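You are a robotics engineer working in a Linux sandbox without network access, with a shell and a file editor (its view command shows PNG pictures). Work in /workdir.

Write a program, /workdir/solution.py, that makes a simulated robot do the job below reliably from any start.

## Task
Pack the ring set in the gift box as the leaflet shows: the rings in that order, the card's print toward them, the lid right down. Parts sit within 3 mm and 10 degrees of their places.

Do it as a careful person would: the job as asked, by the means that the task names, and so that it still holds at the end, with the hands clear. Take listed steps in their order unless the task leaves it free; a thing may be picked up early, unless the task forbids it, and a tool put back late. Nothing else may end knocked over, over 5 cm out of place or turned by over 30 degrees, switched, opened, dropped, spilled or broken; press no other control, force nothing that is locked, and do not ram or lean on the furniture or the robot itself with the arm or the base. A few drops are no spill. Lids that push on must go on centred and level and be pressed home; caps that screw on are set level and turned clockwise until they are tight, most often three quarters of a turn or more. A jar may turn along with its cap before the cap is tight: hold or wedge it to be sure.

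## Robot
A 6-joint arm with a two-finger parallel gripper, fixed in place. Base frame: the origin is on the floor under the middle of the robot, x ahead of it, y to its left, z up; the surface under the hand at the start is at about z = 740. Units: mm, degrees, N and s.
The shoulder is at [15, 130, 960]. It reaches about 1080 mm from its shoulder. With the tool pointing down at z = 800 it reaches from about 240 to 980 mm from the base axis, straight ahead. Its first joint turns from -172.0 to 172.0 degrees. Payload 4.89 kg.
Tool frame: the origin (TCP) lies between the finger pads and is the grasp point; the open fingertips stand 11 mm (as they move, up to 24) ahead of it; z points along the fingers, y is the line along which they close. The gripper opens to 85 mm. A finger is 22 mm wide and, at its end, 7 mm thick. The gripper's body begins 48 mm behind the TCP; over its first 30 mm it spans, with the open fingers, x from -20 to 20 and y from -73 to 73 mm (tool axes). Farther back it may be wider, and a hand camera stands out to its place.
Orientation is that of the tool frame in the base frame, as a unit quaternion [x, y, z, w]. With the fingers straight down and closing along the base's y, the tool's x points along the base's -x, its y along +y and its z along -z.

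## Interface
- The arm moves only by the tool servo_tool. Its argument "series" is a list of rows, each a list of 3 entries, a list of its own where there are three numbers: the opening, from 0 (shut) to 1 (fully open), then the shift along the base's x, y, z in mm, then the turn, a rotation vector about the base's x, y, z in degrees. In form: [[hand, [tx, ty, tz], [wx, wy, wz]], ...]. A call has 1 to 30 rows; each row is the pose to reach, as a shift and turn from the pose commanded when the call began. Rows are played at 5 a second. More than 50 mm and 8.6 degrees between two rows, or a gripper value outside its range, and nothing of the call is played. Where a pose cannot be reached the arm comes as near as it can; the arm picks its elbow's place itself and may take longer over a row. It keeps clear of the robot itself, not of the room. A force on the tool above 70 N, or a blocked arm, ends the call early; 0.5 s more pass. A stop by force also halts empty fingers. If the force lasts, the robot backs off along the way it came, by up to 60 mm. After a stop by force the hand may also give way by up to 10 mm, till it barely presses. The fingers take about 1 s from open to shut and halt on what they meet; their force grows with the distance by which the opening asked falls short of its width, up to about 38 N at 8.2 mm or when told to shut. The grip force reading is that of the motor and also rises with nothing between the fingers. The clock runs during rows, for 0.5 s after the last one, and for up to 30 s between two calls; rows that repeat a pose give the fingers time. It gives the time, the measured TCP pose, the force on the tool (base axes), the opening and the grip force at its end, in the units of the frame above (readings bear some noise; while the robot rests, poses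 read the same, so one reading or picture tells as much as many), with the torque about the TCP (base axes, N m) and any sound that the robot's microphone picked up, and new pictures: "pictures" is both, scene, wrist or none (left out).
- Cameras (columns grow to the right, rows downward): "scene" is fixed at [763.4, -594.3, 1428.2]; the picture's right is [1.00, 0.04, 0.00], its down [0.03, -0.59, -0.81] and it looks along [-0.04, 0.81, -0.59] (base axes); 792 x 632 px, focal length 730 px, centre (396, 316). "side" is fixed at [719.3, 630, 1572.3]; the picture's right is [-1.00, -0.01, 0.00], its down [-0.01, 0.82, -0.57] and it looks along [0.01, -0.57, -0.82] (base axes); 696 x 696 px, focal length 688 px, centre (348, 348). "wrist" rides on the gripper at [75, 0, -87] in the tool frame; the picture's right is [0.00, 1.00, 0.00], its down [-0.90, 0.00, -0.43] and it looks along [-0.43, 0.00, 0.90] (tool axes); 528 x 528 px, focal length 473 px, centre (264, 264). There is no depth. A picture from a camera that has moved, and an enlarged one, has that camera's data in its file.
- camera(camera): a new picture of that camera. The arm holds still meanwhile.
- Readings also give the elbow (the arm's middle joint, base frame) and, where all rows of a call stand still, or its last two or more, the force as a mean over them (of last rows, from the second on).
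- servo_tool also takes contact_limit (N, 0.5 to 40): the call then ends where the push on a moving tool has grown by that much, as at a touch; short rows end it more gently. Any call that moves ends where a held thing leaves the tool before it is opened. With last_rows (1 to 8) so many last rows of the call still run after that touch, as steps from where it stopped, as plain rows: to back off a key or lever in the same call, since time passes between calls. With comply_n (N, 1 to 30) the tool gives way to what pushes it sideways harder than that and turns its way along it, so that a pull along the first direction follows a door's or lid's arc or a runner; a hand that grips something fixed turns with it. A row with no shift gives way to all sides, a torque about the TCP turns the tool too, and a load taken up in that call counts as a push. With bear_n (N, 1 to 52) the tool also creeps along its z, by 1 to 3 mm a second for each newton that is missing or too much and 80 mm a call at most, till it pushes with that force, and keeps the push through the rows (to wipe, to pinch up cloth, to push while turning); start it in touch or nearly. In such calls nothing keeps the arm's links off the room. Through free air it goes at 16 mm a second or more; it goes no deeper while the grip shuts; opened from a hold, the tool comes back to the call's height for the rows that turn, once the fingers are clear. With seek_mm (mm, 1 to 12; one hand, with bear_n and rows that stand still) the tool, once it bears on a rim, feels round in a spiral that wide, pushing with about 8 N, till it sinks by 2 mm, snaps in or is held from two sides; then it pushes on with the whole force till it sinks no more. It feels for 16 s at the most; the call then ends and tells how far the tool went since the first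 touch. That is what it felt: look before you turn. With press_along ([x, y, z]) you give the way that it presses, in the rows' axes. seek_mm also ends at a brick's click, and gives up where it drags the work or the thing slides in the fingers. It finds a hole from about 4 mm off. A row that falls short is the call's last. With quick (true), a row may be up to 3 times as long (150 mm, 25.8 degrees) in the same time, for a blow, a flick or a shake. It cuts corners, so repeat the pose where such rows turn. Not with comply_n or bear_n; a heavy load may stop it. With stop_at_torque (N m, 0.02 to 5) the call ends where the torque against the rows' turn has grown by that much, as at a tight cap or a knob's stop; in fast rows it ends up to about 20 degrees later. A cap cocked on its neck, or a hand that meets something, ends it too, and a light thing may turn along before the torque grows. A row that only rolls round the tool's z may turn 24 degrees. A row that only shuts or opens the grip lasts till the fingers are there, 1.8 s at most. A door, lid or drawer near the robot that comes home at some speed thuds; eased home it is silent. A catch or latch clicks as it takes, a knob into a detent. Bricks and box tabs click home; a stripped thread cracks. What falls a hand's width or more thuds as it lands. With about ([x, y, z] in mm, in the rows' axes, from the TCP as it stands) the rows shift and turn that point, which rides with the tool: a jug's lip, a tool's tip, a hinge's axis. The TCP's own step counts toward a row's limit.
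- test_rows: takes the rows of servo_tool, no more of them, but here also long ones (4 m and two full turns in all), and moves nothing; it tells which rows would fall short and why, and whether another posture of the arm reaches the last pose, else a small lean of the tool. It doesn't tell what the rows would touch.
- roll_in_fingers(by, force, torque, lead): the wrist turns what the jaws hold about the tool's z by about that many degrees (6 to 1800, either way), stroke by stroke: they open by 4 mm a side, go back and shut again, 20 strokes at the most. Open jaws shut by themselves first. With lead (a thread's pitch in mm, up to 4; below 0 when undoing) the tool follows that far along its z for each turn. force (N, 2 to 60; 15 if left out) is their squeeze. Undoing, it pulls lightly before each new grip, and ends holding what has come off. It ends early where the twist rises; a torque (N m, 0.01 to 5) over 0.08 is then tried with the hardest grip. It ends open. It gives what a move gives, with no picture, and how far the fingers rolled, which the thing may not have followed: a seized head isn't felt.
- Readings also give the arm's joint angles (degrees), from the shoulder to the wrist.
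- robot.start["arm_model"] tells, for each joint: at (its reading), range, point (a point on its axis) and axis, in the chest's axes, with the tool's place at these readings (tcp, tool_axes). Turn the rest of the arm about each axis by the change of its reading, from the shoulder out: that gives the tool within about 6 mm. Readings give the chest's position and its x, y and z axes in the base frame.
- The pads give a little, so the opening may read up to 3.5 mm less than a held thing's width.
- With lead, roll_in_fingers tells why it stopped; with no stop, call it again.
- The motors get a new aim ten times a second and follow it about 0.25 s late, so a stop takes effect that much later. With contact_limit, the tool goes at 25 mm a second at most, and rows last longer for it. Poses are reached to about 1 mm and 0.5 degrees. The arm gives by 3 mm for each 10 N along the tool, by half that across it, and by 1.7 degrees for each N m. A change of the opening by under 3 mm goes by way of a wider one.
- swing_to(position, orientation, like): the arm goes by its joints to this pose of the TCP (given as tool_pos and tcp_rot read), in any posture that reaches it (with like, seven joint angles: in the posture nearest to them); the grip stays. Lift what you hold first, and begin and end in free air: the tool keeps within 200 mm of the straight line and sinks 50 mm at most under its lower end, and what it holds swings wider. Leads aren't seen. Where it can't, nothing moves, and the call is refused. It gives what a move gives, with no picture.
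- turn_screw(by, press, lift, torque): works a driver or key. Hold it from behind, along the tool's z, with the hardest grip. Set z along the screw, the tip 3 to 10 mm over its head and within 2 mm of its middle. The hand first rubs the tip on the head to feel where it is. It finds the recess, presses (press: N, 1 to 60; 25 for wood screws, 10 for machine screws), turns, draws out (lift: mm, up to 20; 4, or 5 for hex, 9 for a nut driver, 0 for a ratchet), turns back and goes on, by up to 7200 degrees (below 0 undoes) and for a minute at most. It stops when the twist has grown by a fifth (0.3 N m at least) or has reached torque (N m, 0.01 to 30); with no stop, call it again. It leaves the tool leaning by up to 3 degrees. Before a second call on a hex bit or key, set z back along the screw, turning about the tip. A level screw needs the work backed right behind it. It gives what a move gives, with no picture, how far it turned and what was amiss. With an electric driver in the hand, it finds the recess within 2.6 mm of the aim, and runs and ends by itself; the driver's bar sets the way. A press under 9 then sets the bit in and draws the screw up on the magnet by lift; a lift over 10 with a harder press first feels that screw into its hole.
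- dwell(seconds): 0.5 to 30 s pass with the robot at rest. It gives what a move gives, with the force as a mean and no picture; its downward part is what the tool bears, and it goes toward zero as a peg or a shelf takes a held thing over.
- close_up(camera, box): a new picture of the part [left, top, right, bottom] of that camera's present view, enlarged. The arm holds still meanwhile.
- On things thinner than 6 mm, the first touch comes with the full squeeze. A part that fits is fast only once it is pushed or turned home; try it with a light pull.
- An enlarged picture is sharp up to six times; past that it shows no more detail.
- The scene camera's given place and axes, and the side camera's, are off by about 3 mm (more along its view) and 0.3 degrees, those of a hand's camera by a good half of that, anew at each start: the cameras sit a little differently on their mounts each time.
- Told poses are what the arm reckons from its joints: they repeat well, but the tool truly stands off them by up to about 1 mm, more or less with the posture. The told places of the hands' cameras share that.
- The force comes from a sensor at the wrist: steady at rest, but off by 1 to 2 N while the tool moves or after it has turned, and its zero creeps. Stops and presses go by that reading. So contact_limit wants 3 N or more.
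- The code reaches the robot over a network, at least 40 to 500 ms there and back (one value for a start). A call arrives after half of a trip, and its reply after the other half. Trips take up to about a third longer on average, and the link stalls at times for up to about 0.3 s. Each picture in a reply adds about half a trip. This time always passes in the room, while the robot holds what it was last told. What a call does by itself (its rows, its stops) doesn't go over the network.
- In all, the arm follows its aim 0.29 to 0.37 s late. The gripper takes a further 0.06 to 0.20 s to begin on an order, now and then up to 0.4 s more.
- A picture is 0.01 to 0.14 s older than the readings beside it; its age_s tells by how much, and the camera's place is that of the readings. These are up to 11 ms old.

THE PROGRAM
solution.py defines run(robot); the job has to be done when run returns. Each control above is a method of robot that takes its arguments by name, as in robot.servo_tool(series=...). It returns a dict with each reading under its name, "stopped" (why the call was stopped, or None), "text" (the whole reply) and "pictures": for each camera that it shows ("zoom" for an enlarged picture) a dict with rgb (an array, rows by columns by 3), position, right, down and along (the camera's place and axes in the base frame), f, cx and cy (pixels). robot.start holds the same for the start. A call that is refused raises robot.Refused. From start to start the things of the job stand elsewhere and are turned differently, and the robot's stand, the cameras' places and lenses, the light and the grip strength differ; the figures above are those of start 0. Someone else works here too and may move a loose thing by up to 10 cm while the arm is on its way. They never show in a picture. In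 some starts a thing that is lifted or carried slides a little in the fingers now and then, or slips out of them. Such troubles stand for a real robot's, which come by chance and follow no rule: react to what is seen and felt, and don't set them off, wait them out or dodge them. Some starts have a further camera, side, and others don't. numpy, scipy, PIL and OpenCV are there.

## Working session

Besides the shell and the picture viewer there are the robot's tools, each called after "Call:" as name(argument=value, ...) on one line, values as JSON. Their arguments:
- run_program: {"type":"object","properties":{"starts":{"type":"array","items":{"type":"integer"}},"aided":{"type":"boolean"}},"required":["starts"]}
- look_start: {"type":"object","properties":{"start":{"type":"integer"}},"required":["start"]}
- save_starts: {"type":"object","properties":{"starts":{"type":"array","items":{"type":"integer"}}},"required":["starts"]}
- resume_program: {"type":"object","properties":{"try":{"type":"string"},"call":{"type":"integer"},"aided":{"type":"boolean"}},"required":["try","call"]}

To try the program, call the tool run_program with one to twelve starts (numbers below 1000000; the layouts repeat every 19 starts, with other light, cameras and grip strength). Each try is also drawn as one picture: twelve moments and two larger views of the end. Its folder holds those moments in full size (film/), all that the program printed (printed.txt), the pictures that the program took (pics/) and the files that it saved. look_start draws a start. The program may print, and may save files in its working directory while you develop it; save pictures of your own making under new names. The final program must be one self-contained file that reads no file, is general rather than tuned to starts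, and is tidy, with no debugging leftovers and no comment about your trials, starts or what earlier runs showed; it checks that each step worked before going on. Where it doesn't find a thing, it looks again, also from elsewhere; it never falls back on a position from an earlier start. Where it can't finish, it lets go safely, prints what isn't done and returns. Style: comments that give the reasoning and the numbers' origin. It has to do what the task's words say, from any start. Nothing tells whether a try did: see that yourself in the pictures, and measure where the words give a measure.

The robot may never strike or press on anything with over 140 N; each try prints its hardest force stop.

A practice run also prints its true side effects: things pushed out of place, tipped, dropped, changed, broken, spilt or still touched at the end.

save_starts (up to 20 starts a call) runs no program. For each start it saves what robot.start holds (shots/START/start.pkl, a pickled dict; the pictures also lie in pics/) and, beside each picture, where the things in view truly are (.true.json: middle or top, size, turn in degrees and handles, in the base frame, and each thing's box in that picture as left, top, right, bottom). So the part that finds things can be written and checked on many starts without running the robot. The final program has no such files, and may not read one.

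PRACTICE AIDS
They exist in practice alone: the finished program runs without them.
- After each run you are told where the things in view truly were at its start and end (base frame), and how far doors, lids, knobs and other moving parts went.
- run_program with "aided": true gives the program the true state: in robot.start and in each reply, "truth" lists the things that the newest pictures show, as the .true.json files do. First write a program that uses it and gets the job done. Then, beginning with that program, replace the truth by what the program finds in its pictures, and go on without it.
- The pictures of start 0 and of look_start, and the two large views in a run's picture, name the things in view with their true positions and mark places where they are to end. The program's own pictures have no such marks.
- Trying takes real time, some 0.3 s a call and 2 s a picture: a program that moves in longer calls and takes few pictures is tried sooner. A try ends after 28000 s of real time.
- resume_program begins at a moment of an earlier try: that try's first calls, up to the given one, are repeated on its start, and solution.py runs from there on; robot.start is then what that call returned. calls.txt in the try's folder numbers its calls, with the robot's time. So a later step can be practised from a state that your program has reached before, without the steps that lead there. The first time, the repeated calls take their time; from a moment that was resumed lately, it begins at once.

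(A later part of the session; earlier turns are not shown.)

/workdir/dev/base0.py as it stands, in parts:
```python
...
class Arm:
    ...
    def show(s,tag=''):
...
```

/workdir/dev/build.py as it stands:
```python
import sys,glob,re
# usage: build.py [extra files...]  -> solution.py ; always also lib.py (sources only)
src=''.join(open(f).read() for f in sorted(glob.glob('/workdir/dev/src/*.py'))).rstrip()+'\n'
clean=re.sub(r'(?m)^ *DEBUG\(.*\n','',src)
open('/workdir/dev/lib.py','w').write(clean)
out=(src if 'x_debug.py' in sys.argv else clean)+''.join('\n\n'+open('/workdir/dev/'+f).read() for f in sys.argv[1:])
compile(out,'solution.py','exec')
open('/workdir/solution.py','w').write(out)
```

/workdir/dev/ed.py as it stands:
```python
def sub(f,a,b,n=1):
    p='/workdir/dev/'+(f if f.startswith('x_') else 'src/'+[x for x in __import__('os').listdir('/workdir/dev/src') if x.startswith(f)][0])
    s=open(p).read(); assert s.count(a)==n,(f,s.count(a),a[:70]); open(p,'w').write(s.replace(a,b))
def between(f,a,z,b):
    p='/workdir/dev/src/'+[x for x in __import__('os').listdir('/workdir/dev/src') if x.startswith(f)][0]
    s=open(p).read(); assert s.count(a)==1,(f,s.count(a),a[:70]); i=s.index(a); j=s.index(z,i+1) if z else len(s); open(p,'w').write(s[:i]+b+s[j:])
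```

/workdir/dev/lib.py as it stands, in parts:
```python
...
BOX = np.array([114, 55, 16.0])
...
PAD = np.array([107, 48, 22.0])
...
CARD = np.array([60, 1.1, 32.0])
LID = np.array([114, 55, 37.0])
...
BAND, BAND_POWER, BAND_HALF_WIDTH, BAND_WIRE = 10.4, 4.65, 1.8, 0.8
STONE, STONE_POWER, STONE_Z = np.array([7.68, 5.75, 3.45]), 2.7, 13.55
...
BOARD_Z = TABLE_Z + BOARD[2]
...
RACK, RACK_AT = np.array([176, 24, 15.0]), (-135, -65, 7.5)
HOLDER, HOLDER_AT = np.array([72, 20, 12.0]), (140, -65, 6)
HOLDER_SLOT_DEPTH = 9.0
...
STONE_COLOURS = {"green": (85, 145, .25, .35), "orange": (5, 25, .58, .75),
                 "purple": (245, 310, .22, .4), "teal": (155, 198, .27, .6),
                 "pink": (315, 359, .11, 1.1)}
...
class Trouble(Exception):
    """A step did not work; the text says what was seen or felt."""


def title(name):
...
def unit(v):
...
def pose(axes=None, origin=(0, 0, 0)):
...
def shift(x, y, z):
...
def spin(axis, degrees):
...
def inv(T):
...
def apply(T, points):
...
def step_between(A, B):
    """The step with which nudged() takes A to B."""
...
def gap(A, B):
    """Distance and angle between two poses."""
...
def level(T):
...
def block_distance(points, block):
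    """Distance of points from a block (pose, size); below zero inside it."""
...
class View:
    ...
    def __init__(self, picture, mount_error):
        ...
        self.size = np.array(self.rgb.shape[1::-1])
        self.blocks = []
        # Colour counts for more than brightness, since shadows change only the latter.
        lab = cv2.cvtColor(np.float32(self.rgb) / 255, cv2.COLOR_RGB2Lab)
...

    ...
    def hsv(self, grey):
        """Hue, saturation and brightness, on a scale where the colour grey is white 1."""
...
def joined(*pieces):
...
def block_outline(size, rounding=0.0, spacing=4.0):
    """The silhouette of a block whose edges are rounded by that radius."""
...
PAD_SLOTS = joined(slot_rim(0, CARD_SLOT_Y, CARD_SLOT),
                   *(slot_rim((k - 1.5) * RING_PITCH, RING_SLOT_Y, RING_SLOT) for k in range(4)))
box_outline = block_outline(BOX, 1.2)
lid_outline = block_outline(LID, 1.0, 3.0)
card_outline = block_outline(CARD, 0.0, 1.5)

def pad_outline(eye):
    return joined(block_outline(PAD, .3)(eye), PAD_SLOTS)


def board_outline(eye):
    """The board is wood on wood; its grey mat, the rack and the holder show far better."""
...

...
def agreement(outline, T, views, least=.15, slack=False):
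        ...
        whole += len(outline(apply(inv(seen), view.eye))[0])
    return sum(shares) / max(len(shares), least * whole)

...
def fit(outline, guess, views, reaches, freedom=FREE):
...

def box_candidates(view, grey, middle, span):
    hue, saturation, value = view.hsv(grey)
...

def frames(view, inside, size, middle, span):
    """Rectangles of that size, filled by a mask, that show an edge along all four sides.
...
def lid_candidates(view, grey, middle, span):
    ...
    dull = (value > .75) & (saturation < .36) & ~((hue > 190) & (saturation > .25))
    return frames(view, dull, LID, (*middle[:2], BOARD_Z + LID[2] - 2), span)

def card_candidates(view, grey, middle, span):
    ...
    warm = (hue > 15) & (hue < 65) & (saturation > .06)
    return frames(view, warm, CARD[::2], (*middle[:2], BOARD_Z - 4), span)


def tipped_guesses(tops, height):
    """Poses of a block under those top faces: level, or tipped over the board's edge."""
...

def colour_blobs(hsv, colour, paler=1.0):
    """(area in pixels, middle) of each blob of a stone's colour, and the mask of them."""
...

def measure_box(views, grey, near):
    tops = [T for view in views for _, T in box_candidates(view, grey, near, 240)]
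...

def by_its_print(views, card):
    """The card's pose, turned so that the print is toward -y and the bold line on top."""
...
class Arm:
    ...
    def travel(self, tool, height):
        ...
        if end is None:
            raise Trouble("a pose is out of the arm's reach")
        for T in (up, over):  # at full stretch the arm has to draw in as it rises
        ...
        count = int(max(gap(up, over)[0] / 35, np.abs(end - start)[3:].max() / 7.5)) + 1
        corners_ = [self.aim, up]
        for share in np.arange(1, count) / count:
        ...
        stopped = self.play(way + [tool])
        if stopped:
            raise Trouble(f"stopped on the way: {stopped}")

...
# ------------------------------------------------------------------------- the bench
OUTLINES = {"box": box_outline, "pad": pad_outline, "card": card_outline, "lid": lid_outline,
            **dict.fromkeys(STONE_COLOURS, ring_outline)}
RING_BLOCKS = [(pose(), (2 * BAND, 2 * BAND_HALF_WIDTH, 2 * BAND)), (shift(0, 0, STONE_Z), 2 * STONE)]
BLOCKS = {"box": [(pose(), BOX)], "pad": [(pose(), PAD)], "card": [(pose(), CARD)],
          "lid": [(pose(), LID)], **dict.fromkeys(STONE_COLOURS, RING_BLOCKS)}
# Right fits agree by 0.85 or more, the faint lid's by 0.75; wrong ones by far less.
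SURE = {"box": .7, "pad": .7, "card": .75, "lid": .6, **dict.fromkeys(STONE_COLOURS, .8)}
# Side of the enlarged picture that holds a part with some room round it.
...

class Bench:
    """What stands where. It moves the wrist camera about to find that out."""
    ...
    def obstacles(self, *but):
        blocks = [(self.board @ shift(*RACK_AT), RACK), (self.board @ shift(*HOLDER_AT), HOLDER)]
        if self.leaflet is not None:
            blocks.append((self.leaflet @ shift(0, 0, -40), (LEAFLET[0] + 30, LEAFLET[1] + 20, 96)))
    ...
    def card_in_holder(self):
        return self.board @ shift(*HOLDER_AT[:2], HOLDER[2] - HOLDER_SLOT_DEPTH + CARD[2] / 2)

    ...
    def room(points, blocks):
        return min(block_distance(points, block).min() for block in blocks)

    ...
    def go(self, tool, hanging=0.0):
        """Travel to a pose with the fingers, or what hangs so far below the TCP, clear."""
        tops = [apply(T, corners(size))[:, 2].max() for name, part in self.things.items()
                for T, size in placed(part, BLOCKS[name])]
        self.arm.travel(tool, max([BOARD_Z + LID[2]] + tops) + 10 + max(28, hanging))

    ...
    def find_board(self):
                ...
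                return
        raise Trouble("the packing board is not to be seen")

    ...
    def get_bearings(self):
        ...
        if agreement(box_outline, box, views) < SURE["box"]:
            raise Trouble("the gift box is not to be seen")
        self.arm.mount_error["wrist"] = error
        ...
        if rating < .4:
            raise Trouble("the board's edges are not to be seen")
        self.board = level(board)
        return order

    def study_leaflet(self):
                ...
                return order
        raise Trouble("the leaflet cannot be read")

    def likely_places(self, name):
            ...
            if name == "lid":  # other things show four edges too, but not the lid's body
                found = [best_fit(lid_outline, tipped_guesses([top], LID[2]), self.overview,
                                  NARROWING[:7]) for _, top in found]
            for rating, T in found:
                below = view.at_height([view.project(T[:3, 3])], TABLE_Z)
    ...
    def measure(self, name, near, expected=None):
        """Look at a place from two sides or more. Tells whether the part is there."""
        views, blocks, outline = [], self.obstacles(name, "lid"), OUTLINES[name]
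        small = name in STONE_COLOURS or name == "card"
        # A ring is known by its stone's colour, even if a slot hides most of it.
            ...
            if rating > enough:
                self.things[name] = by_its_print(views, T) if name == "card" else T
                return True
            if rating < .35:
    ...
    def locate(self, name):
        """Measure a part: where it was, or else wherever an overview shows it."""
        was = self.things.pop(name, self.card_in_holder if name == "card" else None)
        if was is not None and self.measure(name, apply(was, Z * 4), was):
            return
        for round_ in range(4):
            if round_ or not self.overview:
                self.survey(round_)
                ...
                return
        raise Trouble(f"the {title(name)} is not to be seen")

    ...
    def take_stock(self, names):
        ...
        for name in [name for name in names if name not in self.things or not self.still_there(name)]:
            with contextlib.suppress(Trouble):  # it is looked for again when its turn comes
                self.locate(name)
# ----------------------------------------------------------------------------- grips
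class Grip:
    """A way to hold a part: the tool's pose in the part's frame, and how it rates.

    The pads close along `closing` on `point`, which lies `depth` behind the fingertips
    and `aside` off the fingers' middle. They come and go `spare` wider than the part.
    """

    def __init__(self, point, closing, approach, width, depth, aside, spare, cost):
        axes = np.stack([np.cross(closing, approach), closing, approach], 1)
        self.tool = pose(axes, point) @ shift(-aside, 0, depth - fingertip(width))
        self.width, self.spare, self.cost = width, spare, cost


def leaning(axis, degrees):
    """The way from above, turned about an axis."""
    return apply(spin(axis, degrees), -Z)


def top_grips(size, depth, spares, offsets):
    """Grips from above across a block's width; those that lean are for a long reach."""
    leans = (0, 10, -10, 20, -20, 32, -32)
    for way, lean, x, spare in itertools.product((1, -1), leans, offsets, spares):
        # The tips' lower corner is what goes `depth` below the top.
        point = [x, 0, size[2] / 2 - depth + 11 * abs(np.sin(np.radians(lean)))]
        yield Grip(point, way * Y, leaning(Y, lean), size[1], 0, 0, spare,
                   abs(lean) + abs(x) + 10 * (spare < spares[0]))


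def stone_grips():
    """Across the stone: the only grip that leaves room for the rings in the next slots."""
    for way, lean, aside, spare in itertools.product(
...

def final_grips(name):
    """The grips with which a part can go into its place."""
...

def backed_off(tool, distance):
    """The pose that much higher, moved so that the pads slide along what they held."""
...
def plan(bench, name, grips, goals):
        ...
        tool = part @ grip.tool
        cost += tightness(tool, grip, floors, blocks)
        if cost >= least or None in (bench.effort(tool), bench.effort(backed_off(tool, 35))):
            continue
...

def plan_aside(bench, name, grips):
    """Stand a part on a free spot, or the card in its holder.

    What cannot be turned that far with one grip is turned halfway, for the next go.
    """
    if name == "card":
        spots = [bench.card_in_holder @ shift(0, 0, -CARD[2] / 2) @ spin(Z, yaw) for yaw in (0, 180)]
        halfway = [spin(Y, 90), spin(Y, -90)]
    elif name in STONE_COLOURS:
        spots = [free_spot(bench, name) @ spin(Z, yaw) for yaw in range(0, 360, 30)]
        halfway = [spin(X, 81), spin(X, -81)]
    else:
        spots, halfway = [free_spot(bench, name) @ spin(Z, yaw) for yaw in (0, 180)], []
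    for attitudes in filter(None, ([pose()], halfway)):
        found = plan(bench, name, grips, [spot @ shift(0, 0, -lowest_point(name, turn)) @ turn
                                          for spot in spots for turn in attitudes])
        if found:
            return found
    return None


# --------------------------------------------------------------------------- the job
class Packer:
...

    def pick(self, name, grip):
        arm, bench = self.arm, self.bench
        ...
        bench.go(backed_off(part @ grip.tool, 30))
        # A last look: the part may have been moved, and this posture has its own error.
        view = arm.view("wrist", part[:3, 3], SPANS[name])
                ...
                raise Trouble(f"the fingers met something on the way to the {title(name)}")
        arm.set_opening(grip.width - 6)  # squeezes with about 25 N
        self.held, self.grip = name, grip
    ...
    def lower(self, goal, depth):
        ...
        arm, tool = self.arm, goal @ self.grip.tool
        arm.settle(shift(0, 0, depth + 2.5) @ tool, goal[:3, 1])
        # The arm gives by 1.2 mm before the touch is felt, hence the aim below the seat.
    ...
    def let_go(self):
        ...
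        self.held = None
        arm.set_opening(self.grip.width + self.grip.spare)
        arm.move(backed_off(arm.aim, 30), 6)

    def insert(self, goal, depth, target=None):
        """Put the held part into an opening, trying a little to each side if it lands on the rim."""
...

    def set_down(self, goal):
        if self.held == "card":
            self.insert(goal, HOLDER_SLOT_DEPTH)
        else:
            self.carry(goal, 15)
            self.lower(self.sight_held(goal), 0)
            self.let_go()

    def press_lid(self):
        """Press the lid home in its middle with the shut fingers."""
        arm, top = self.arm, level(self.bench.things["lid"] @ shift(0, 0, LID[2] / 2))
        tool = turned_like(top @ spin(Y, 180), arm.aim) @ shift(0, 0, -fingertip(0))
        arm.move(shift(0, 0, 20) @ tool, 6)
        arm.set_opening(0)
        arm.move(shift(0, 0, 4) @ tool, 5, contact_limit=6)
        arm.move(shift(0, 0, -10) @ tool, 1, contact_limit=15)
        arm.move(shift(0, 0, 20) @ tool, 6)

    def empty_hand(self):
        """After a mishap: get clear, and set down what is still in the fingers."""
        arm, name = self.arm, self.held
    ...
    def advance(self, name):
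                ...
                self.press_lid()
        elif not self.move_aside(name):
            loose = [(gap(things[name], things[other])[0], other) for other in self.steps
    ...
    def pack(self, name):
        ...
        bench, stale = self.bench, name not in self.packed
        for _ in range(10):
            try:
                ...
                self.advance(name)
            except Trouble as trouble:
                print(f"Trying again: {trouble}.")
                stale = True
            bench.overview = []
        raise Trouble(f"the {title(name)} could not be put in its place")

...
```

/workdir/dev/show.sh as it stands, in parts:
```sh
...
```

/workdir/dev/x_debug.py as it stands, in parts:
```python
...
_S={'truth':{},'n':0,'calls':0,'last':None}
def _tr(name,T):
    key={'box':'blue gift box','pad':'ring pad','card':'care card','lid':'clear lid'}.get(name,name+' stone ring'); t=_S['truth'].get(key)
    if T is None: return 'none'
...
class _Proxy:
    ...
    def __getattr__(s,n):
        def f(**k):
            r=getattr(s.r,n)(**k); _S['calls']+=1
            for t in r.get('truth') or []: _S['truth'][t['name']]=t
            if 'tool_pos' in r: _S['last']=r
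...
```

Call:
run_program(starts=[23], aided=true)

```text
start 23: the program ran to its end; ended at 2888 s after 1218 calls; force stops 0; side effects: none; picture: runs/011_start23/film.png
truly, at the start (base frame, mm): ring pad middle [448.0, 215.0, 757.0], turned -22.0 degrees; green stone ring middle [687.0, 158.0, 766.0], turned -65.0 degrees; orange stone ring middle [581.0, 204.0, 766.0], turned 149.0 degrees; purple stone ring middle [637.0, 116.0, 766.0], turned -15.0 degrees; teal stone ring middle [549.0, 279.0, 754.0], turned 120.0 degrees; care card middle [786.0, -63.0, 771.0], turned -45.0 degrees; clear lid middle [878.0, -6.0, 770.0], turned -45.0 degrees
truly, at the end (base frame, mm): ring pad middle [619.0, 242.0, 763.0], turned -47.0 degrees; green stone ring middle [687.0, 158.0, 766.0], turned -65.0 degrees; orange stone ring middle [574.0, 193.0, 756.0], turned 147.0 degrees; purple stone ring middle [637.0, 116.0, 766.0], turned -15.0 degrees; teal stone ring middle [549.0, 279.0, 754.0], turned 120.0 degrees; care card middle [786.0, -63.0, 771.0], turned -45.0 degrees; clear lid middle [878.0, -6.0, 770.0], turned -45.0 degrees; pink stone ring middle [591.0, 132.0, 772.0], turned -45.0 degrees; blue gift box middle [761.0, 110.0, 760.0], turned -45.0 degrees; ring packing board middle [733.0, 82.0, 754.0], turned -45.0 degrees; ring set leaflet middle [945.0, 283.0, 873.0], turned -41.0 degrees
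180
[1137 2687s] measure pad #258 0.44/3 at [620.1 241.4 763. ] yaw 133.4 tilt 0.3 TRUE [619.0, 242.0, 763.0] -47.0 180
[1139 2693s] measure pad #259 0.45/4 at [620.1 241.3 763. ] yaw -46.5 tilt 0.2 TRUE [619.0, 242.0, 763.0] -47.0 180
[1143 2706s] measure pad #260 0.16/2 at [ 764.9 -253.4  766.8] yaw 134.8 tilt 21.1 TRUE [619.0, 242.0, 763.0] -47.0 180
[1153 2724s] measure pad #261 0.47/2 at [620.2 241.5 762.8] yaw -46.6 tilt 1.0 TRUE [619.0, 242.0, 763.0] -47.0 180
[1155 2729s] measure pad #262 0.45/3 at [620.1 241.5 762.9] yaw -46.6 tilt 1.0 TRUE [619.0, 242.0, 763.0] -47.0 180
[1157 2735s] measure pad #263 0.46/4 at [620.1 241.4 763. ] yaw -46.5 tilt 0.4 TRUE [619.0, 242.0, 763.0] -47.0 180
[1161 2745s] measure pad #264 0.45/2 at [619.9 241.4 762.8] yaw -46.5 tilt 0.5 TRUE [619.0, 242.0, 763.0] -47.0 180
[1163 2750s] measure pad #265 0.46/3 at [620.1 241.3 763.1] yaw 133.5 tilt 0.8 TRUE [619.0, 242.0, 763.0] -47.0 180
[1165 2756s] measure pad #266 0.46/4 at [620.1 241.4 763.1] yaw -46.5 tilt 0.4 TRUE [619.0, 242.0, 763.0] -47.0 180
[1176 2780s] measure pad #267 0.44/2 at [620.  241.3 763. ] yaw -46.5 tilt 1.4 TRUE [619.0, 242.0, 763.0] -47.0 180
[1179 2789s] measure pad #268 0.46/3 at [620.1 241.3 763.1] yaw -46.6 tilt 0.8 TRUE [619.0, 242.0, 763.0] -47.0 180
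[1181 2795s] measure pad #269 0.46/4 at [620.1 241.3 763.1] yaw -46.6 tilt 0.6 TRUE [619.0, 242.0, 763.0] -47.0 180
[1185 2806s] measure pad #270 0.15/2 at [685.9   1.7 764.3] yaw -39.2 tilt 6.0 TRUE [619.0, 242.0, 763.0] -47.0 180
[1195 2826s] measure pad #271 0.48/2 at [619.9 241.8 762.3] yaw 133.5 tilt 0.1 TRUE [619.0, 242.0, 763.0] -47.0 180
[1197 2830s] measure pad #272 0.45/3 at [620.  241.8 762.4] yaw 133.4 tilt 0.3 TRUE [619.0, 242.0, 763.0] -47.0 180
[1199 2837s] measure pad #273 0.45/4 at [620.  241.5 762.9] yaw -46.7 tilt 0.5 TRUE [619.0, 242.0, 763.0] -47.0 180
[1203 2850s] measure pad #274 0.14/2 at [ 766.9 -255.5  767.2] yaw 134.3 tilt 18.8 TRUE [619.0, 242.0, 763.0] -47.0 180
[1213 2870s] measure pad #275 0.46/2 at [620.3 241.5 762.8] yaw -46.6 tilt 0.6 TRUE [619.0, 242.0, 763.0] -47.0 180
[1215 2875s] measure pad #276 0.45/3 at [620.2 241.5 763. ] yaw -46.6 tilt 0.4 TRUE [619.0, 242.0, 763.0] -47.0 180
[1217 2881s] measure pad #277 0.46/4 at [620.3 241.4 762.9] yaw -46.6 tilt 0.5 TRUE [619.0, 242.0, 763.0] -47.0 180
Trying again: the pad is not to be seen.
Giving up: the pad could not be put in its place. Not packed: pad, green ring, orange ring, purple ring, teal ring, card, lid.
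```

```bash
cd /workdir/dev; ./show.sh 011_start23 | head -48; ls ../runs/011_start23/film; sed -n 70,100p ../runs/011_start23/calls.txt | cut -c1-200
```

```text
[26 36s] board 0.9575998557767982 [734.04  81.36 752.16] -45.01492513658254 w 85.2 0.0 F [-1.4, 1.1, 2.6]
The leaflet's order: green, orange, purple, teal
[32 47s] stock pink w 85.2 0.0 F [-1.8, 1.1, 1.9]
[36 54s] measure pink #1 0.83/2 at [592.2 130.8 772.1] yaw -45.3 tilt 0.1 TRUE [591.0, 132.0, 772.0] -45.0 0
[36 54s] stock pad w 85.2 0.0 F [-0.3, 0.3, 0.6]
[40 61s] measure pad #2 0.98/2 at [449.4 214.7 757.7] yaw -22.3 tilt 7.2 TRUE [448.0, 215.0, 757.0] -22.0 7
[40 61s] stock green w 85.2 0.1 F [-3.8, 1.7, 2.3]
[44 68s] measure green #3 0.93/2 at [688.3 157.7 765.6] yaw 115.5 tilt 0.3 TRUE [687.0, 158.0, 766.0] -65.0 0
[44 68s] stock orange w 85.2 0.1 F [-5.0, 2.2, 3.4]
[48 74s] measure orange #4 0.94/2 at [581.7 203.6 766.2] yaw 148.7 tilt 0.3 TRUE [581.0, 204.0, 766.0] 149.0 0
[48 74s] stock purple w 85.2 0.0 F [-2.0, 1.2, 2.1]
[52 80s] measure purple #5 0.91/2 at [637.6 114.9 765.5] yaw 165.1 tilt 0.5 TRUE [637.0, 116.0, 766.0] -15.0 0
[52 80s] stock teal w 85.2 0.1 F [-4.6, 1.9, 2.8]
[56 86s] measure teal #6 0.96/2 at [549.9 278.  754. ] yaw 119.8 tilt 0.2 TRUE [549.0, 279.0, 754.0] 120.0 0
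[56 86s] stock card w 85.2 0.2 F [-2.5, 1.3, 1.6]
[60 94s] expect card #7 0.91/2 at [786.6 -63.7 771.7] yaw -44.9 tilt 0.8 TRUE [786.0, -63.0, 771.0] -45.0 0 d [-0.22 -0.41  0.51  0.73  0.17  0.16]
[60 94s] stock lid w 85.2 0.0 F [3.3, -0.7, -1.9]
[64 104s] measure lid #8 0.88/2 at [878.5  -7.2 770.3] yaw 135.1 tilt 0.8 TRUE [878.0, -6.0, 770.0] -45.0 0
[68 113s] expect pad #9 0.94/2 at [449.3 214.7 757.4] yaw -22.3 tilt 7.2 TRUE [448.0, 215.0, 757.0] -22.0 7 d [-0.14 -0.01 -0.24 -0.38  0.03 -0.06]
[68 113s] home pad [-295.31 -146.87   -9.76    1.49   -7.09   22.66] w 85.2 0.0 F [2.4, 0.2, -1.1]
[68 113s] plan pad 12 w 48.0 spare 16 cost 0 slants 7 0 goal [761.99 109.69 767.16]
[71 116s] last pad #10 0.02/1 at [449.3 214.8 757.4] yaw -22.3 tilt 7.2 TRUE [447.0, 306.0, 751.0] -41.0 0 d [-0.06  0.04 -0.01 -0.    0.    0.  ]
Trying again: the pad is no longer where it was.
[78 127s] stock pad w 85.2 0.0 F [-1.3, 1.2, 2.4]
[82 135s] expect pad #11 0.02/2 at [449.5 214.6 757.3] yaw -22.7 tilt 7.2 TRUE [447.0, 306.0, 751.0] -41.0 0 d [ 0.21 -0.02 -0.14  0.18 -0.02 -0.36]
[82 135s] measure pad #12 0.31/2 at [464.5 284.6 756.3] yaw -41.2 tilt 1.0 TRUE [447.0, 306.0, 751.0] -41.0 0
[86 142s] measure pad #13 0.96/2 at [447.8 305.5 750.9] yaw -41.2 tilt 0.4 TRUE [447.0, 306.0, 751.0] -41.0 0
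[86 142s] stock card w 85.2 0.0 F [-4.9, 1.6, 3.0]
[91 153s] expect card #14 0.91/2 at [786.5 -63.8 771.5] yaw -44.8 tilt 1.2 TRUE [786.0, -63.0, 771.0] -45.0 0 d [-0.02 -0.09 -0.19  0.38  0.22  0.05]
[95 161s] expect pad #15 0.94/2 at [447.7 305.6 751. ] yaw -41.2 tilt 0.3 TRUE [447.0, 306.0, 751.0] -41.0 0 d [-0.09 -0.07  0.13 -0.04 -0.11 -0.04]
[95 161s] home pad [-360.69  -83.82  -16.12    0.31   -0.03    3.81] w 85.2 0.0 F [-0.2, 0.4, -0.1]
[95 161s] plan pad 12 w 48.0 spare 16 cost 0 slants 0 0 goal [761.99 109.69 767.16]
[98 166s] last pad #16 0.92/1 at [447.8 305.5 751. ] yaw -41.2 tilt 0.3 TRUE [447.0, 306.0, 751.0] -41.0 0 d [ 0.05  0.   -0.02 -0.   -0.    0.01]
[101 172s] gripped pad w 48.0 25.3 F [0.3, -0.1, 0.2]
   [103] NOTE stopped in row 10: the held thing left the tool; the commanded pose is {}
Trying again: stopped on the way: stopped in row 10: the held thing left the tool; the commanded pose is now the measured one.
[113 192s] stock pad w 85.2 0.0 F [-3.3, 1.5, 3.3]
[117 200s] measure pad #17 0.48/2 at [620.2 241.3 763. ] yaw 133.4 tilt 0.4 TRUE [619.0, 242.0, 763.0] -47.0 180
[119 205s] measure pad #18 0.46/3 at [620.2 241.3 763.1] yaw -46.6 tilt 0.2 TRUE [619.0, 242.0, 763.0] -47.0 180
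[121 210s] measure pad #19 0.46/4 at [620.1 241.4 763. ] yaw 133.4 tilt 0.5 TRUE [619.0, 242.0, 763.0] -47.0 180
[131 230s] measure pad #20 0.45/2 at [620.  241.4 762.9] yaw -46.6 tilt 0.5 TRUE [619.0, 242.0, 763.0] -47.0 180
[134 238s] measure pad #21 0.46/3 at [620.1 241.3 763. ] yaw -46.6 tilt 0.2 TRUE [619.0, 242.0, 763.0] -47.0 180
[136 245s] measure pad #22 0.46/4 at [620.1 241.3 762.9] yaw -46.6 tilt 0.2 TRUE [619.0, 242.0, 763.0] -47.0 180
[140 254s] measure pad #23 0.45/2 at [620.2 241.6 762.6] yaw 133.5 tilt 0.1 TRUE [619.0, 242.0, 763.0] -47.0 180
[142 259s] measure pad #24 0.44/3 at [620.2 241.5 762.8] yaw 133.4 tilt 0.2 TRUE [619.0, 242.0, 763.0] -47.0 180
[144 265s] measure pad #25 0.43/4 at [620.1 241.5 762.9] yaw 133.5 tilt 0.4 TRUE [619.0, 242.0, 763.0] -47.0 180
[155 292s] measure pad #26 0.47/2 at [620.2 241.8 762.8] yaw -46.5 tilt 0.7 TRUE [619.0, 242.0, 763.0] -47.0 180
[157 297s] measure pad #27 0.45/3 at [620.2 241.7 762.8] yaw -46.6 tilt 0.5 TRUE [619.0, 242.0, 763.0] -47.0 180
00_0s.png
01_74s.png
02_131s.png
03_265s.png
04_418s.png
05_742s.png
06_918s.png
07_1259s.png
08_1560s.png
09_2159s.png
10_2527s.png
11_2888s.png
70 116.3 s servo_tool
71 116.5 s close_up
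72 119.8 s servo_tool
73 121.1 s servo_tool
74 121.2 s camera
75 124.0 s servo_tool
76 124.1 s camera
77 126.6 s servo_tool
78 126.8 s camera
79 130.9 s servo_tool
80 131.1 s close_up
81 134.8 s servo_tool
82 134.9 s close_up
83 138.0 s servo_tool
84 138.1 s close_up
85 141.8 s servo_tool
86 142.0 s close_up
87 146.9 s servo_tool
88 147.0 s close_up
89 151.9 s servo_tool
90 153.2 s servo_tool
91 153.4 s close_up
92 157.5 s servo_tool
93 157.7 s close_up
94 161.4 s servo_tool
95 161.5 s close_up
96 163.0 s servo_tool
97 166.0 s servo_tool
98 166.1 s close_up
99 168.1 s servo_tool
100 169.7 s servo_tool
```

```bash
cd /workdir/dev; cat > e4.py <<'EOF'
from ed import *
sub('10','''    """A step did not work; the text says what was seen or felt."""
''','''    """A step did not work and may be tried again; the text says what was seen or felt."""


class Stuck(Exception):
    """The job cannot be finished."""
''')
# ---- outlines
between('20','def pad_outline','def board_outline','''def slots_outline(eye):
    """The slots' rims, if the pad's top is seen at more than 10 degrees."""
    in_sight = unit(eye - Z * PAD[2] / 2)[2] > .17
    return tuple(column[:len(column) * in_sight] for column in PAD_SLOTS)


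def pad_outline(eye):
    return joined(pad_body_outline(eye), slots_outline(eye))


''')
sub('20','lid_outline = block','pad_body_outline = block_outline(PAD, .3)\nholder_outline = block_outline(HOLDER, 0.0, 2.0)\nlid_outline = block')
sub('20','max(len(shares), least * whole)','max(len(shares), least * whole, 1)')
# ---- candidates give body poses
between('30','def box_candidates','def frames','''def lying_blocks(search, size, middle):
    """Rated poses of a block that lies flat or on its long side, from a search for its top."""
    rated = []
    for turn, (length, width, height) in ((pose(), size), (spin(X, 90), size[[0, 2, 1]])):
        for rating, top in search((length, width), (*middle[:2], BOARD_Z + height - 2)):
            rated.append((rating, top @ shift(0, 0, -height / 2) @ turn))
    return rated


# Each of these gives rated rough poses of a part within span mm round a place.
def box_candidates(view, grey, middle, span):
    hue, saturation, value = view.hsv(grey)
    blue = (hue > 190) & (hue < 245) & (saturation > .2) & (value < 1)
    return patches(view, blue, ~blue, BOX, (*middle[:2], BOARD_Z + BOX[2] / 2), span, 1.5)


def pad_candidates(view, grey, middle, span):
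    _, saturation, value = view.hsv(grey)
    white = (saturation < .16) & (value > 1.35)
    return lying_blocks(lambda size, at: patches(view, white, ~white, size, at, span, 1.5, 2),
                        PAD, middle)


''')
sub('30','''    return frames(view, dull, LID, (*middle[:2], BOARD_Z + LID[2] - 2), span)''','''    return lying_blocks(lambda size, at: frames(view, dull, size, at, span), LID, middle)''')
sub('30','''    return frames(view, warm, CARD[::2], (*middle[:2], BOARD_Z - 4), span)''','''    faces = frames(view, warm, CARD[::2], (*middle[:2], BOARD_Z - 4), span)
    return [(rating, face @ spin(X, 90)) for rating, face in faces]''')
between('30','def tipped_guesses','def colour_blobs','''def tipped(T, size):
    """A level block's pose, and the same tipped about its top, as over the board's edge."""
    top = shift(0, 0, np.abs(T[2, :3]) @ size / 2) @ level(T)
    return [T] + [top @ spin(axis, 11) @ inv(top) @ T for axis in (X, -X, Y, -Y)]


''')
between('30','def measure_box','def by_its_print','''def block_guesses(search, size, views, grey, near):
    rated = [pair for view in views for pair in search(view, grey, near, 2.1 * size[0])]
    return [guess for _, T in distinct(rated, 5, 3, 4) for guess in tipped(T, size)]


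def measure_box(views, grey, near):
    guesses = [T for view in views for _, T in box_candidates(view, grey, near, 240)]
    return best_fit(box_outline, guesses, views, NARROWING, (20, 20, 2, .05, .05, 20))


def measure_pad(views, grey, near):
    guesses = block_guesses(pad_candidates, PAD, views, grey, near)
    return best_fit(pad_body_outline, guesses, views, NARROWING, least=.5)


def measure_lid(views, grey, near):
    guesses = block_guesses(lid_candidates, LID, views, grey, near)
    return best_fit(lid_outline, guesses, views, NARROWING[1:], least=.5)


def measure_card(views, grey, near):
    guesses = block_guesses(card_candidates, CARD, views, grey, near)
    return best_fit(card_outline, guesses, views, NARROWING, least=.8)


def by_its_slots(views, body):
    """Of the four ways in which the pad fills that body, the one that its slots show."""
    ways = []
    for T in (body, *(body @ spin(axis, 180) for axis in (X, Y, Z))):
        # A face that no picture shows may have the slots; one seen blank has not.
        shown = any(len(slots_outline(apply(inv(T), view.eye))[0]) for view in views)
        ways.append((agreement(slots_outline, T, views, slack=True) if shown else .4, T))
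    return fit(pad_outline, max(ways, key=lambda way: way[0])[1], views, NARROWING[6:])


''')
# ---- arm: rest at the corners
between('40','        corners_ = [self.aim, up]','        if stopped','''        across = [up]
        for share in np.arange(1, count) / count:
            axes = self.forward(start + share * (end - start))[0][:3, :3]
            across.append(pose(axes, up[:3, 3] + share * (over - up)[:3, 3]))
        # The arm lags, so it waits for a row at each corner lest it cut it.
        legs = [(self.aim, up, 20), (up, up, 1), *((a, b, 36) for a, b in zip(across, across[1:] + [over])),
                (over, over, 1), (over, tool, 20), (tool, tool, 1)]
        stopped = self.play([T for leg in legs for T in self.straight(*leg)])
''')
sub('40','raise Trouble(f"stopped on the way: {stopped}")','raise Trouble(stopped.split(";")[0])')
# ---- bench
between('50','OUTLINES = {','# Right fits','''OUTLINES = {"box": box_outline, "pad": pad_outline, "card": card_outline, "lid": lid_outline,
            "holder": holder_outline, **dict.fromkeys(STONE_COLOURS, ring_outline)}
SIZES = {"box": BOX, "pad": PAD, "card": CARD, "lid": LID, "holder": HOLDER, "rack": RACK}
RING_BLOCKS = [(pose(), (2 * BAND, 2 * BAND_HALF_WIDTH, 2 * BAND)), (shift(0, 0, STONE_Z), 2 * STONE)]
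BLOCKS = {**{name: [(pose(), size)] for name, size in SIZES.items()},
          **dict.fromkeys(STONE_COLOURS, RING_BLOCKS)}
''')
sub('50','''class Bench:''','''def highest_point(name, T):
    return -lowest_point(name, spin(X, 180) @ T)


class Bench:''')
sub('50','''        blocks = [(self.board @ shift(*RACK_AT), RACK), (self.board @ shift(*HOLDER_AT), HOLDER)]
''','''        blocks = []
''')
sub('50','return min(block_distance(points, block).min() for block in blocks)','return min((block_distance(points, block).min() for block in blocks), default=np.inf)')
sub('50','return self.board @ shift(*HOLDER_AT[:2], HOLDER[2] - HOLDER_SLOT_DEPTH + CARD[2] / 2)','return self.things["holder"] @ shift(0, 0, (HOLDER[2] + CARD[2]) / 2 - HOLDER_SLOT_DEPTH)')
between('50','        tops = [apply(T, corners','        self.arm.travel(tool, max','''        tops = [highest_point(name, T) for name, T in self.things.items()]
''')
sub('50','''        self.board = level(board)
''','''        self.board = level(board)
        self.things.update(rack=self.board @ shift(*RACK_AT), holder=self.board @ shift(*HOLDER_AT))
''')
for t in ('the packing board is not','the gift box is not',"the board's edges",'the leaflet cannot'): sub('50','Trouble("'+t,'Stuck("'+t)
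sub('50','Trouble(f"the {title(name)} is not to be seen")','Stuck(f"the {title(name)} is not to be seen")')
sub('50','contextlib.suppress(Trouble)','contextlib.suppress(Stuck)')
between('50','                found = [best_fit(lid_outline','            for rating, T in found','''                found = [best_fit(lid_outline, tipped(T, LID), self.overview, NARROWING[:7])
                         for _, T in found]
''')
sub('50','''        views, blocks, outline = [], self.obstacles(name, "lid"), OUTLINES[name]
''','''        views, blocks = [], self.obstacles(name, "lid")
        outline = pad_body_outline if name == "pad" else OUTLINES[name]
''')
sub('50','''                self.things[name] = by_its_print(views, T) if name == "card" else T
''','''                orient = {"card": by_its_print, "pad": by_its_slots}.get(name)
                self.things[name] = orient(views, T) if orient else T
''')
sub('50','self.things.pop(name, self.card_in_holder','self.things.get(name, self.card_in_holder')
sub('50','''            return
        for round_''','''            return
        self.things.pop(name, None)
        for round_''')
sub('50','self.measure(name, apply(was, Z * 4), was)','self.measure(name, was[:3, 3] + 4 * Z, was)')
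# ---- grips
between('60','class Grip','def stone_grips','''class Grip:
    """A way to hold a part: the tool's pose in the part's frame, and how it rates.

    The pads close along `closing` on `point`, which lies `depth` behind the fingertips
    and `aside` off the fingers' middle. They come and go `spare` wider than the part.
    """

    def __init__(self, point, closing, approach, width, depth, aside, spare, cost):
        axes = np.stack([np.cross(closing, approach), closing, approach], 1)
        self.tool = pose(axes, point) @ shift(-aside, 0, depth - fingertip(width))
        self.width, self.spare, self.cost = width, spare, cost
        self.pinch = depth < 0  # the tips go the rest of the way by feel, down to the table


def leaning(axis, degrees, way=-Z):
    return apply(spin(axis, degrees), way)


def face_grips(size, depth, spares, offsets, leans, face=Z):
    """Grips across a block from one of its long faces, leaning along its length."""
    closing = np.cross(face, X)
    for way, lean, x, spare in itertools.product((1, -1), leans, offsets, spares):
        # The tips' lower corner is what goes `depth` below the face.
        height = np.abs(face) @ size / 2 - depth + 11 * abs(np.sin(np.radians(lean)))
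        yield Grip(x * X + height * face, way * closing, leaning(closing, lean, -face),
                   np.abs(closing) @ size, 0, 0, spare,
                   .7 * abs(lean) + abs(x) + 10 * (spare < spares[0]))


''')
between('60','def final_grips','def backed_off','''def edge_grips():
    """Across the length or the height of a card that has fallen."""
    for way, closing, face, lean, offset, depth, spare in itertools.product(
            (1, -1), (X, Z), (Y, -Y), (0, 45, -45), (0, 8, -8), (4, 2, -.15), (7, 4)):
        approach, width = leaning(closing, lean, -face), closing @ CARD
        corner = -np.sign(np.cross(way * closing, approach) @ face * abs(lean))
        yield Grip(offset * np.cross(closing, Y), way * closing, approach, width, depth,
                   corner * (11 - depth), spare, 5 * (4 - depth) + abs(offset) + 8 * (spare < 7))


def final_grips(name):
    """The grips with which a part can go into its place; those that lean reach farther."""
    leans, offsets = (0, 10, -10, 20, -20, 32, -32), (0, 12, -12, 25, -25)
    if name == "pad":  # 10 mm of it stand above the box's rim
        return list(face_grips(PAD, 8, (16, 7), offsets, leans))
    if name == "lid":
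        return list(face_grips(LID, 20, (16, 7), offsets, leans))
    if name == "card":  # held high, so that the fingers' backs stay above the stones
        return list(face_grips(CARD, 9, (7, 4), offsets[:1], leans))
    return list(stone_grips())


def all_grips(name):
    """Also the grips for moving a part aside, or turning it by up to a right angle."""
    if name in STONE_COLOURS:
        return final_grips(name) + list(band_grips())
    leans = (0, 45, -45)
    if name == "card":
        more = [edge_grips()] + [face_grips(CARD, 18, (9,), (0, 10, -10), leans, face) for face in (Z, -Z)]
    else:
        more = [face_grips(SIZES[name], 19, (16, 7), (0, 25, -25), leans, face) for face in (Z, -Z, Y, -Y)]
    return final_grips(name) + list(itertools.chain(*more))


''')
sub('60','''        cost += tightness(tool, grip, floors, blocks)
''','''        # With the camera on the hand's lower side, the last look would be a grazing one.
        cost += tightness(tool, grip, floors, blocks) + 40 * max(0, -tool[2, 0])
''')
between('60','def plan_aside','# --------------------------------------------------------------------------- the job','''def plan_aside(bench, name, grips):
    """Set a part upright on a free spot, or the card in its holder.

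    What one grip cannot turn that far is turned halfway: a ring is laid down and the
    other parts are stood on end. Failing that too, it goes to the free spot as it lies.
    """
    ring = name in STONE_COLOURS
    spots = [free_spot(bench, name) @ spin(Z, yaw) for yaw in range(0, 360, 30 if ring else 180)]
    slots = [bench.card_in_holder @ shift(0, 0, -CARD[2] / 2) @ spin(Z, yaw) for yaw in (0, 180)]
    stands = slots if name == "card" else spots
    halfway = [spin(X, 81), spin(X, -81)] if ring else [spin(Y, 90), spin(Y, -90)]
    rolls = () if ring else (90, -90) if name == "card" else (90, -90, 180)
    for places, turns in ((stands, [pose()]), (stands, halfway), (spots, [spin(X, r) for r in rolls])):
        goals = [place @ shift(0, 0, -lowest_point(name, turn)) @ turn
                 for place in places for turn in turns]
        found = goals and plan(bench, name, grips, goals)
        if found:
            return found
    return None


''')
between('60','    def pick(','        # A last look','''    def clear_of(self, name, tool):
        """The pose above that one at which the fingertips are 10 mm over the part."""
        return backed_off(tool, max(30, highest_point(name, self.bench.things[name]) + 35 - tool[2, 3]))

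    def pick(self, name, grip):
        arm, bench = self.arm, self.bench
        part = bench.things[name]
        arm.set_opening(grip.width + grip.spare)
        bench.go(self.clear_of(name, part @ grip.tool))
''')
sub('60','''        arm.set_opening(grip.width - 6)''','''        if grip.pinch:
            arm.move(backed_off(arm.aim, -5), 1, contact_limit=4)
        arm.set_opening(grip.width - 6)''')
sub('60','''        arm.settle(shift''','''        if arm.move(shift(0, 0, depth + 4) @ tool, 3, contact_limit=4):
            return False
        arm.settle(shift''')
sub('60','''        arm.set_opening(self.grip.width + self.grip.spare)
        arm.move(backed_off(arm.aim, 30), 6)''','''        arm.set_opening(self.grip.width + self.grip.spare)
        arm.move(self.clear_of(name, arm.aim), 6)''')
between('60','    def set_down(','    def empty_hand','''    def set_down(self, goal):
        if self.held == "card" and abs(goal[2, 1]) < .5:
            self.insert(goal, HOLDER_SLOT_DEPTH, "holder")
        else:
            self.carry(goal, 15)
            self.lower(self.sight_held(goal), 0)
            self.let_go()

    def press_lid(self, grip, force):
        """Go down on the lid with shut fingers. Tells whether they met its top."""
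        arm, tool = self.arm, self.bench.things["lid"] @ grip.tool
        above = self.clear_of("lid", tool)
        arm.set_opening(0)
        self.bench.go(above)
        met = arm.move(tool, 1.5, contact_limit=force)
        DEBUG("pressed", "lid", step_between(tool, arm.measured))
        arm.move(above, 6)
        return bool(met)

''')
between('60','''        if found:
            self.pick(name, found[0])
            self.insert''','        elif not self.move_aside','''        if found and name == "lid" and not self.press_lid(found[0], 4):
            things[name] = things[name] @ spin(X, 180)  # clear as it is, it looks the same upside down
        elif found:
            self.pick(name, found[0])
            self.insert(found[1], DEPTHS[name], "box" if name == "pad" else "pad")
            if name == "lid":
                middle = min(face_grips(LID, 8, (0,), (0,), (0,)),
                             key=lambda grip: gap(things[name] @ grip.tool, self.arm.aim)[1])
                self.press_lid(middle, 15)
''')
sub('60','for _ in range(10):','for _ in range(14):')
sub('60','raise Trouble(f"the {title(name)} could not','raise Stuck(f"the {title(name)} could not')
sub('60','    except Trouble as trouble:\n        missing','    except (Stuck, Trouble, robot.Refused) as trouble:\n        missing')
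sub('60','def insert(self, goal, depth, target=None)','def insert(self, goal, depth, target)')
sub('x_debug.py',"        def f(**k):\n","        def f(**k):\n            if _S['calls']>CAP: raise KeyError('cap')\n")
sub('x_debug.py',"def _tr(","CAP=650\ndef _tr(")
EOF
python3 e4.py; python3 build.py x_debug.py; python3 -m pyflakes lib.py 2>/dev/null | head
```

```text
(no output)
```

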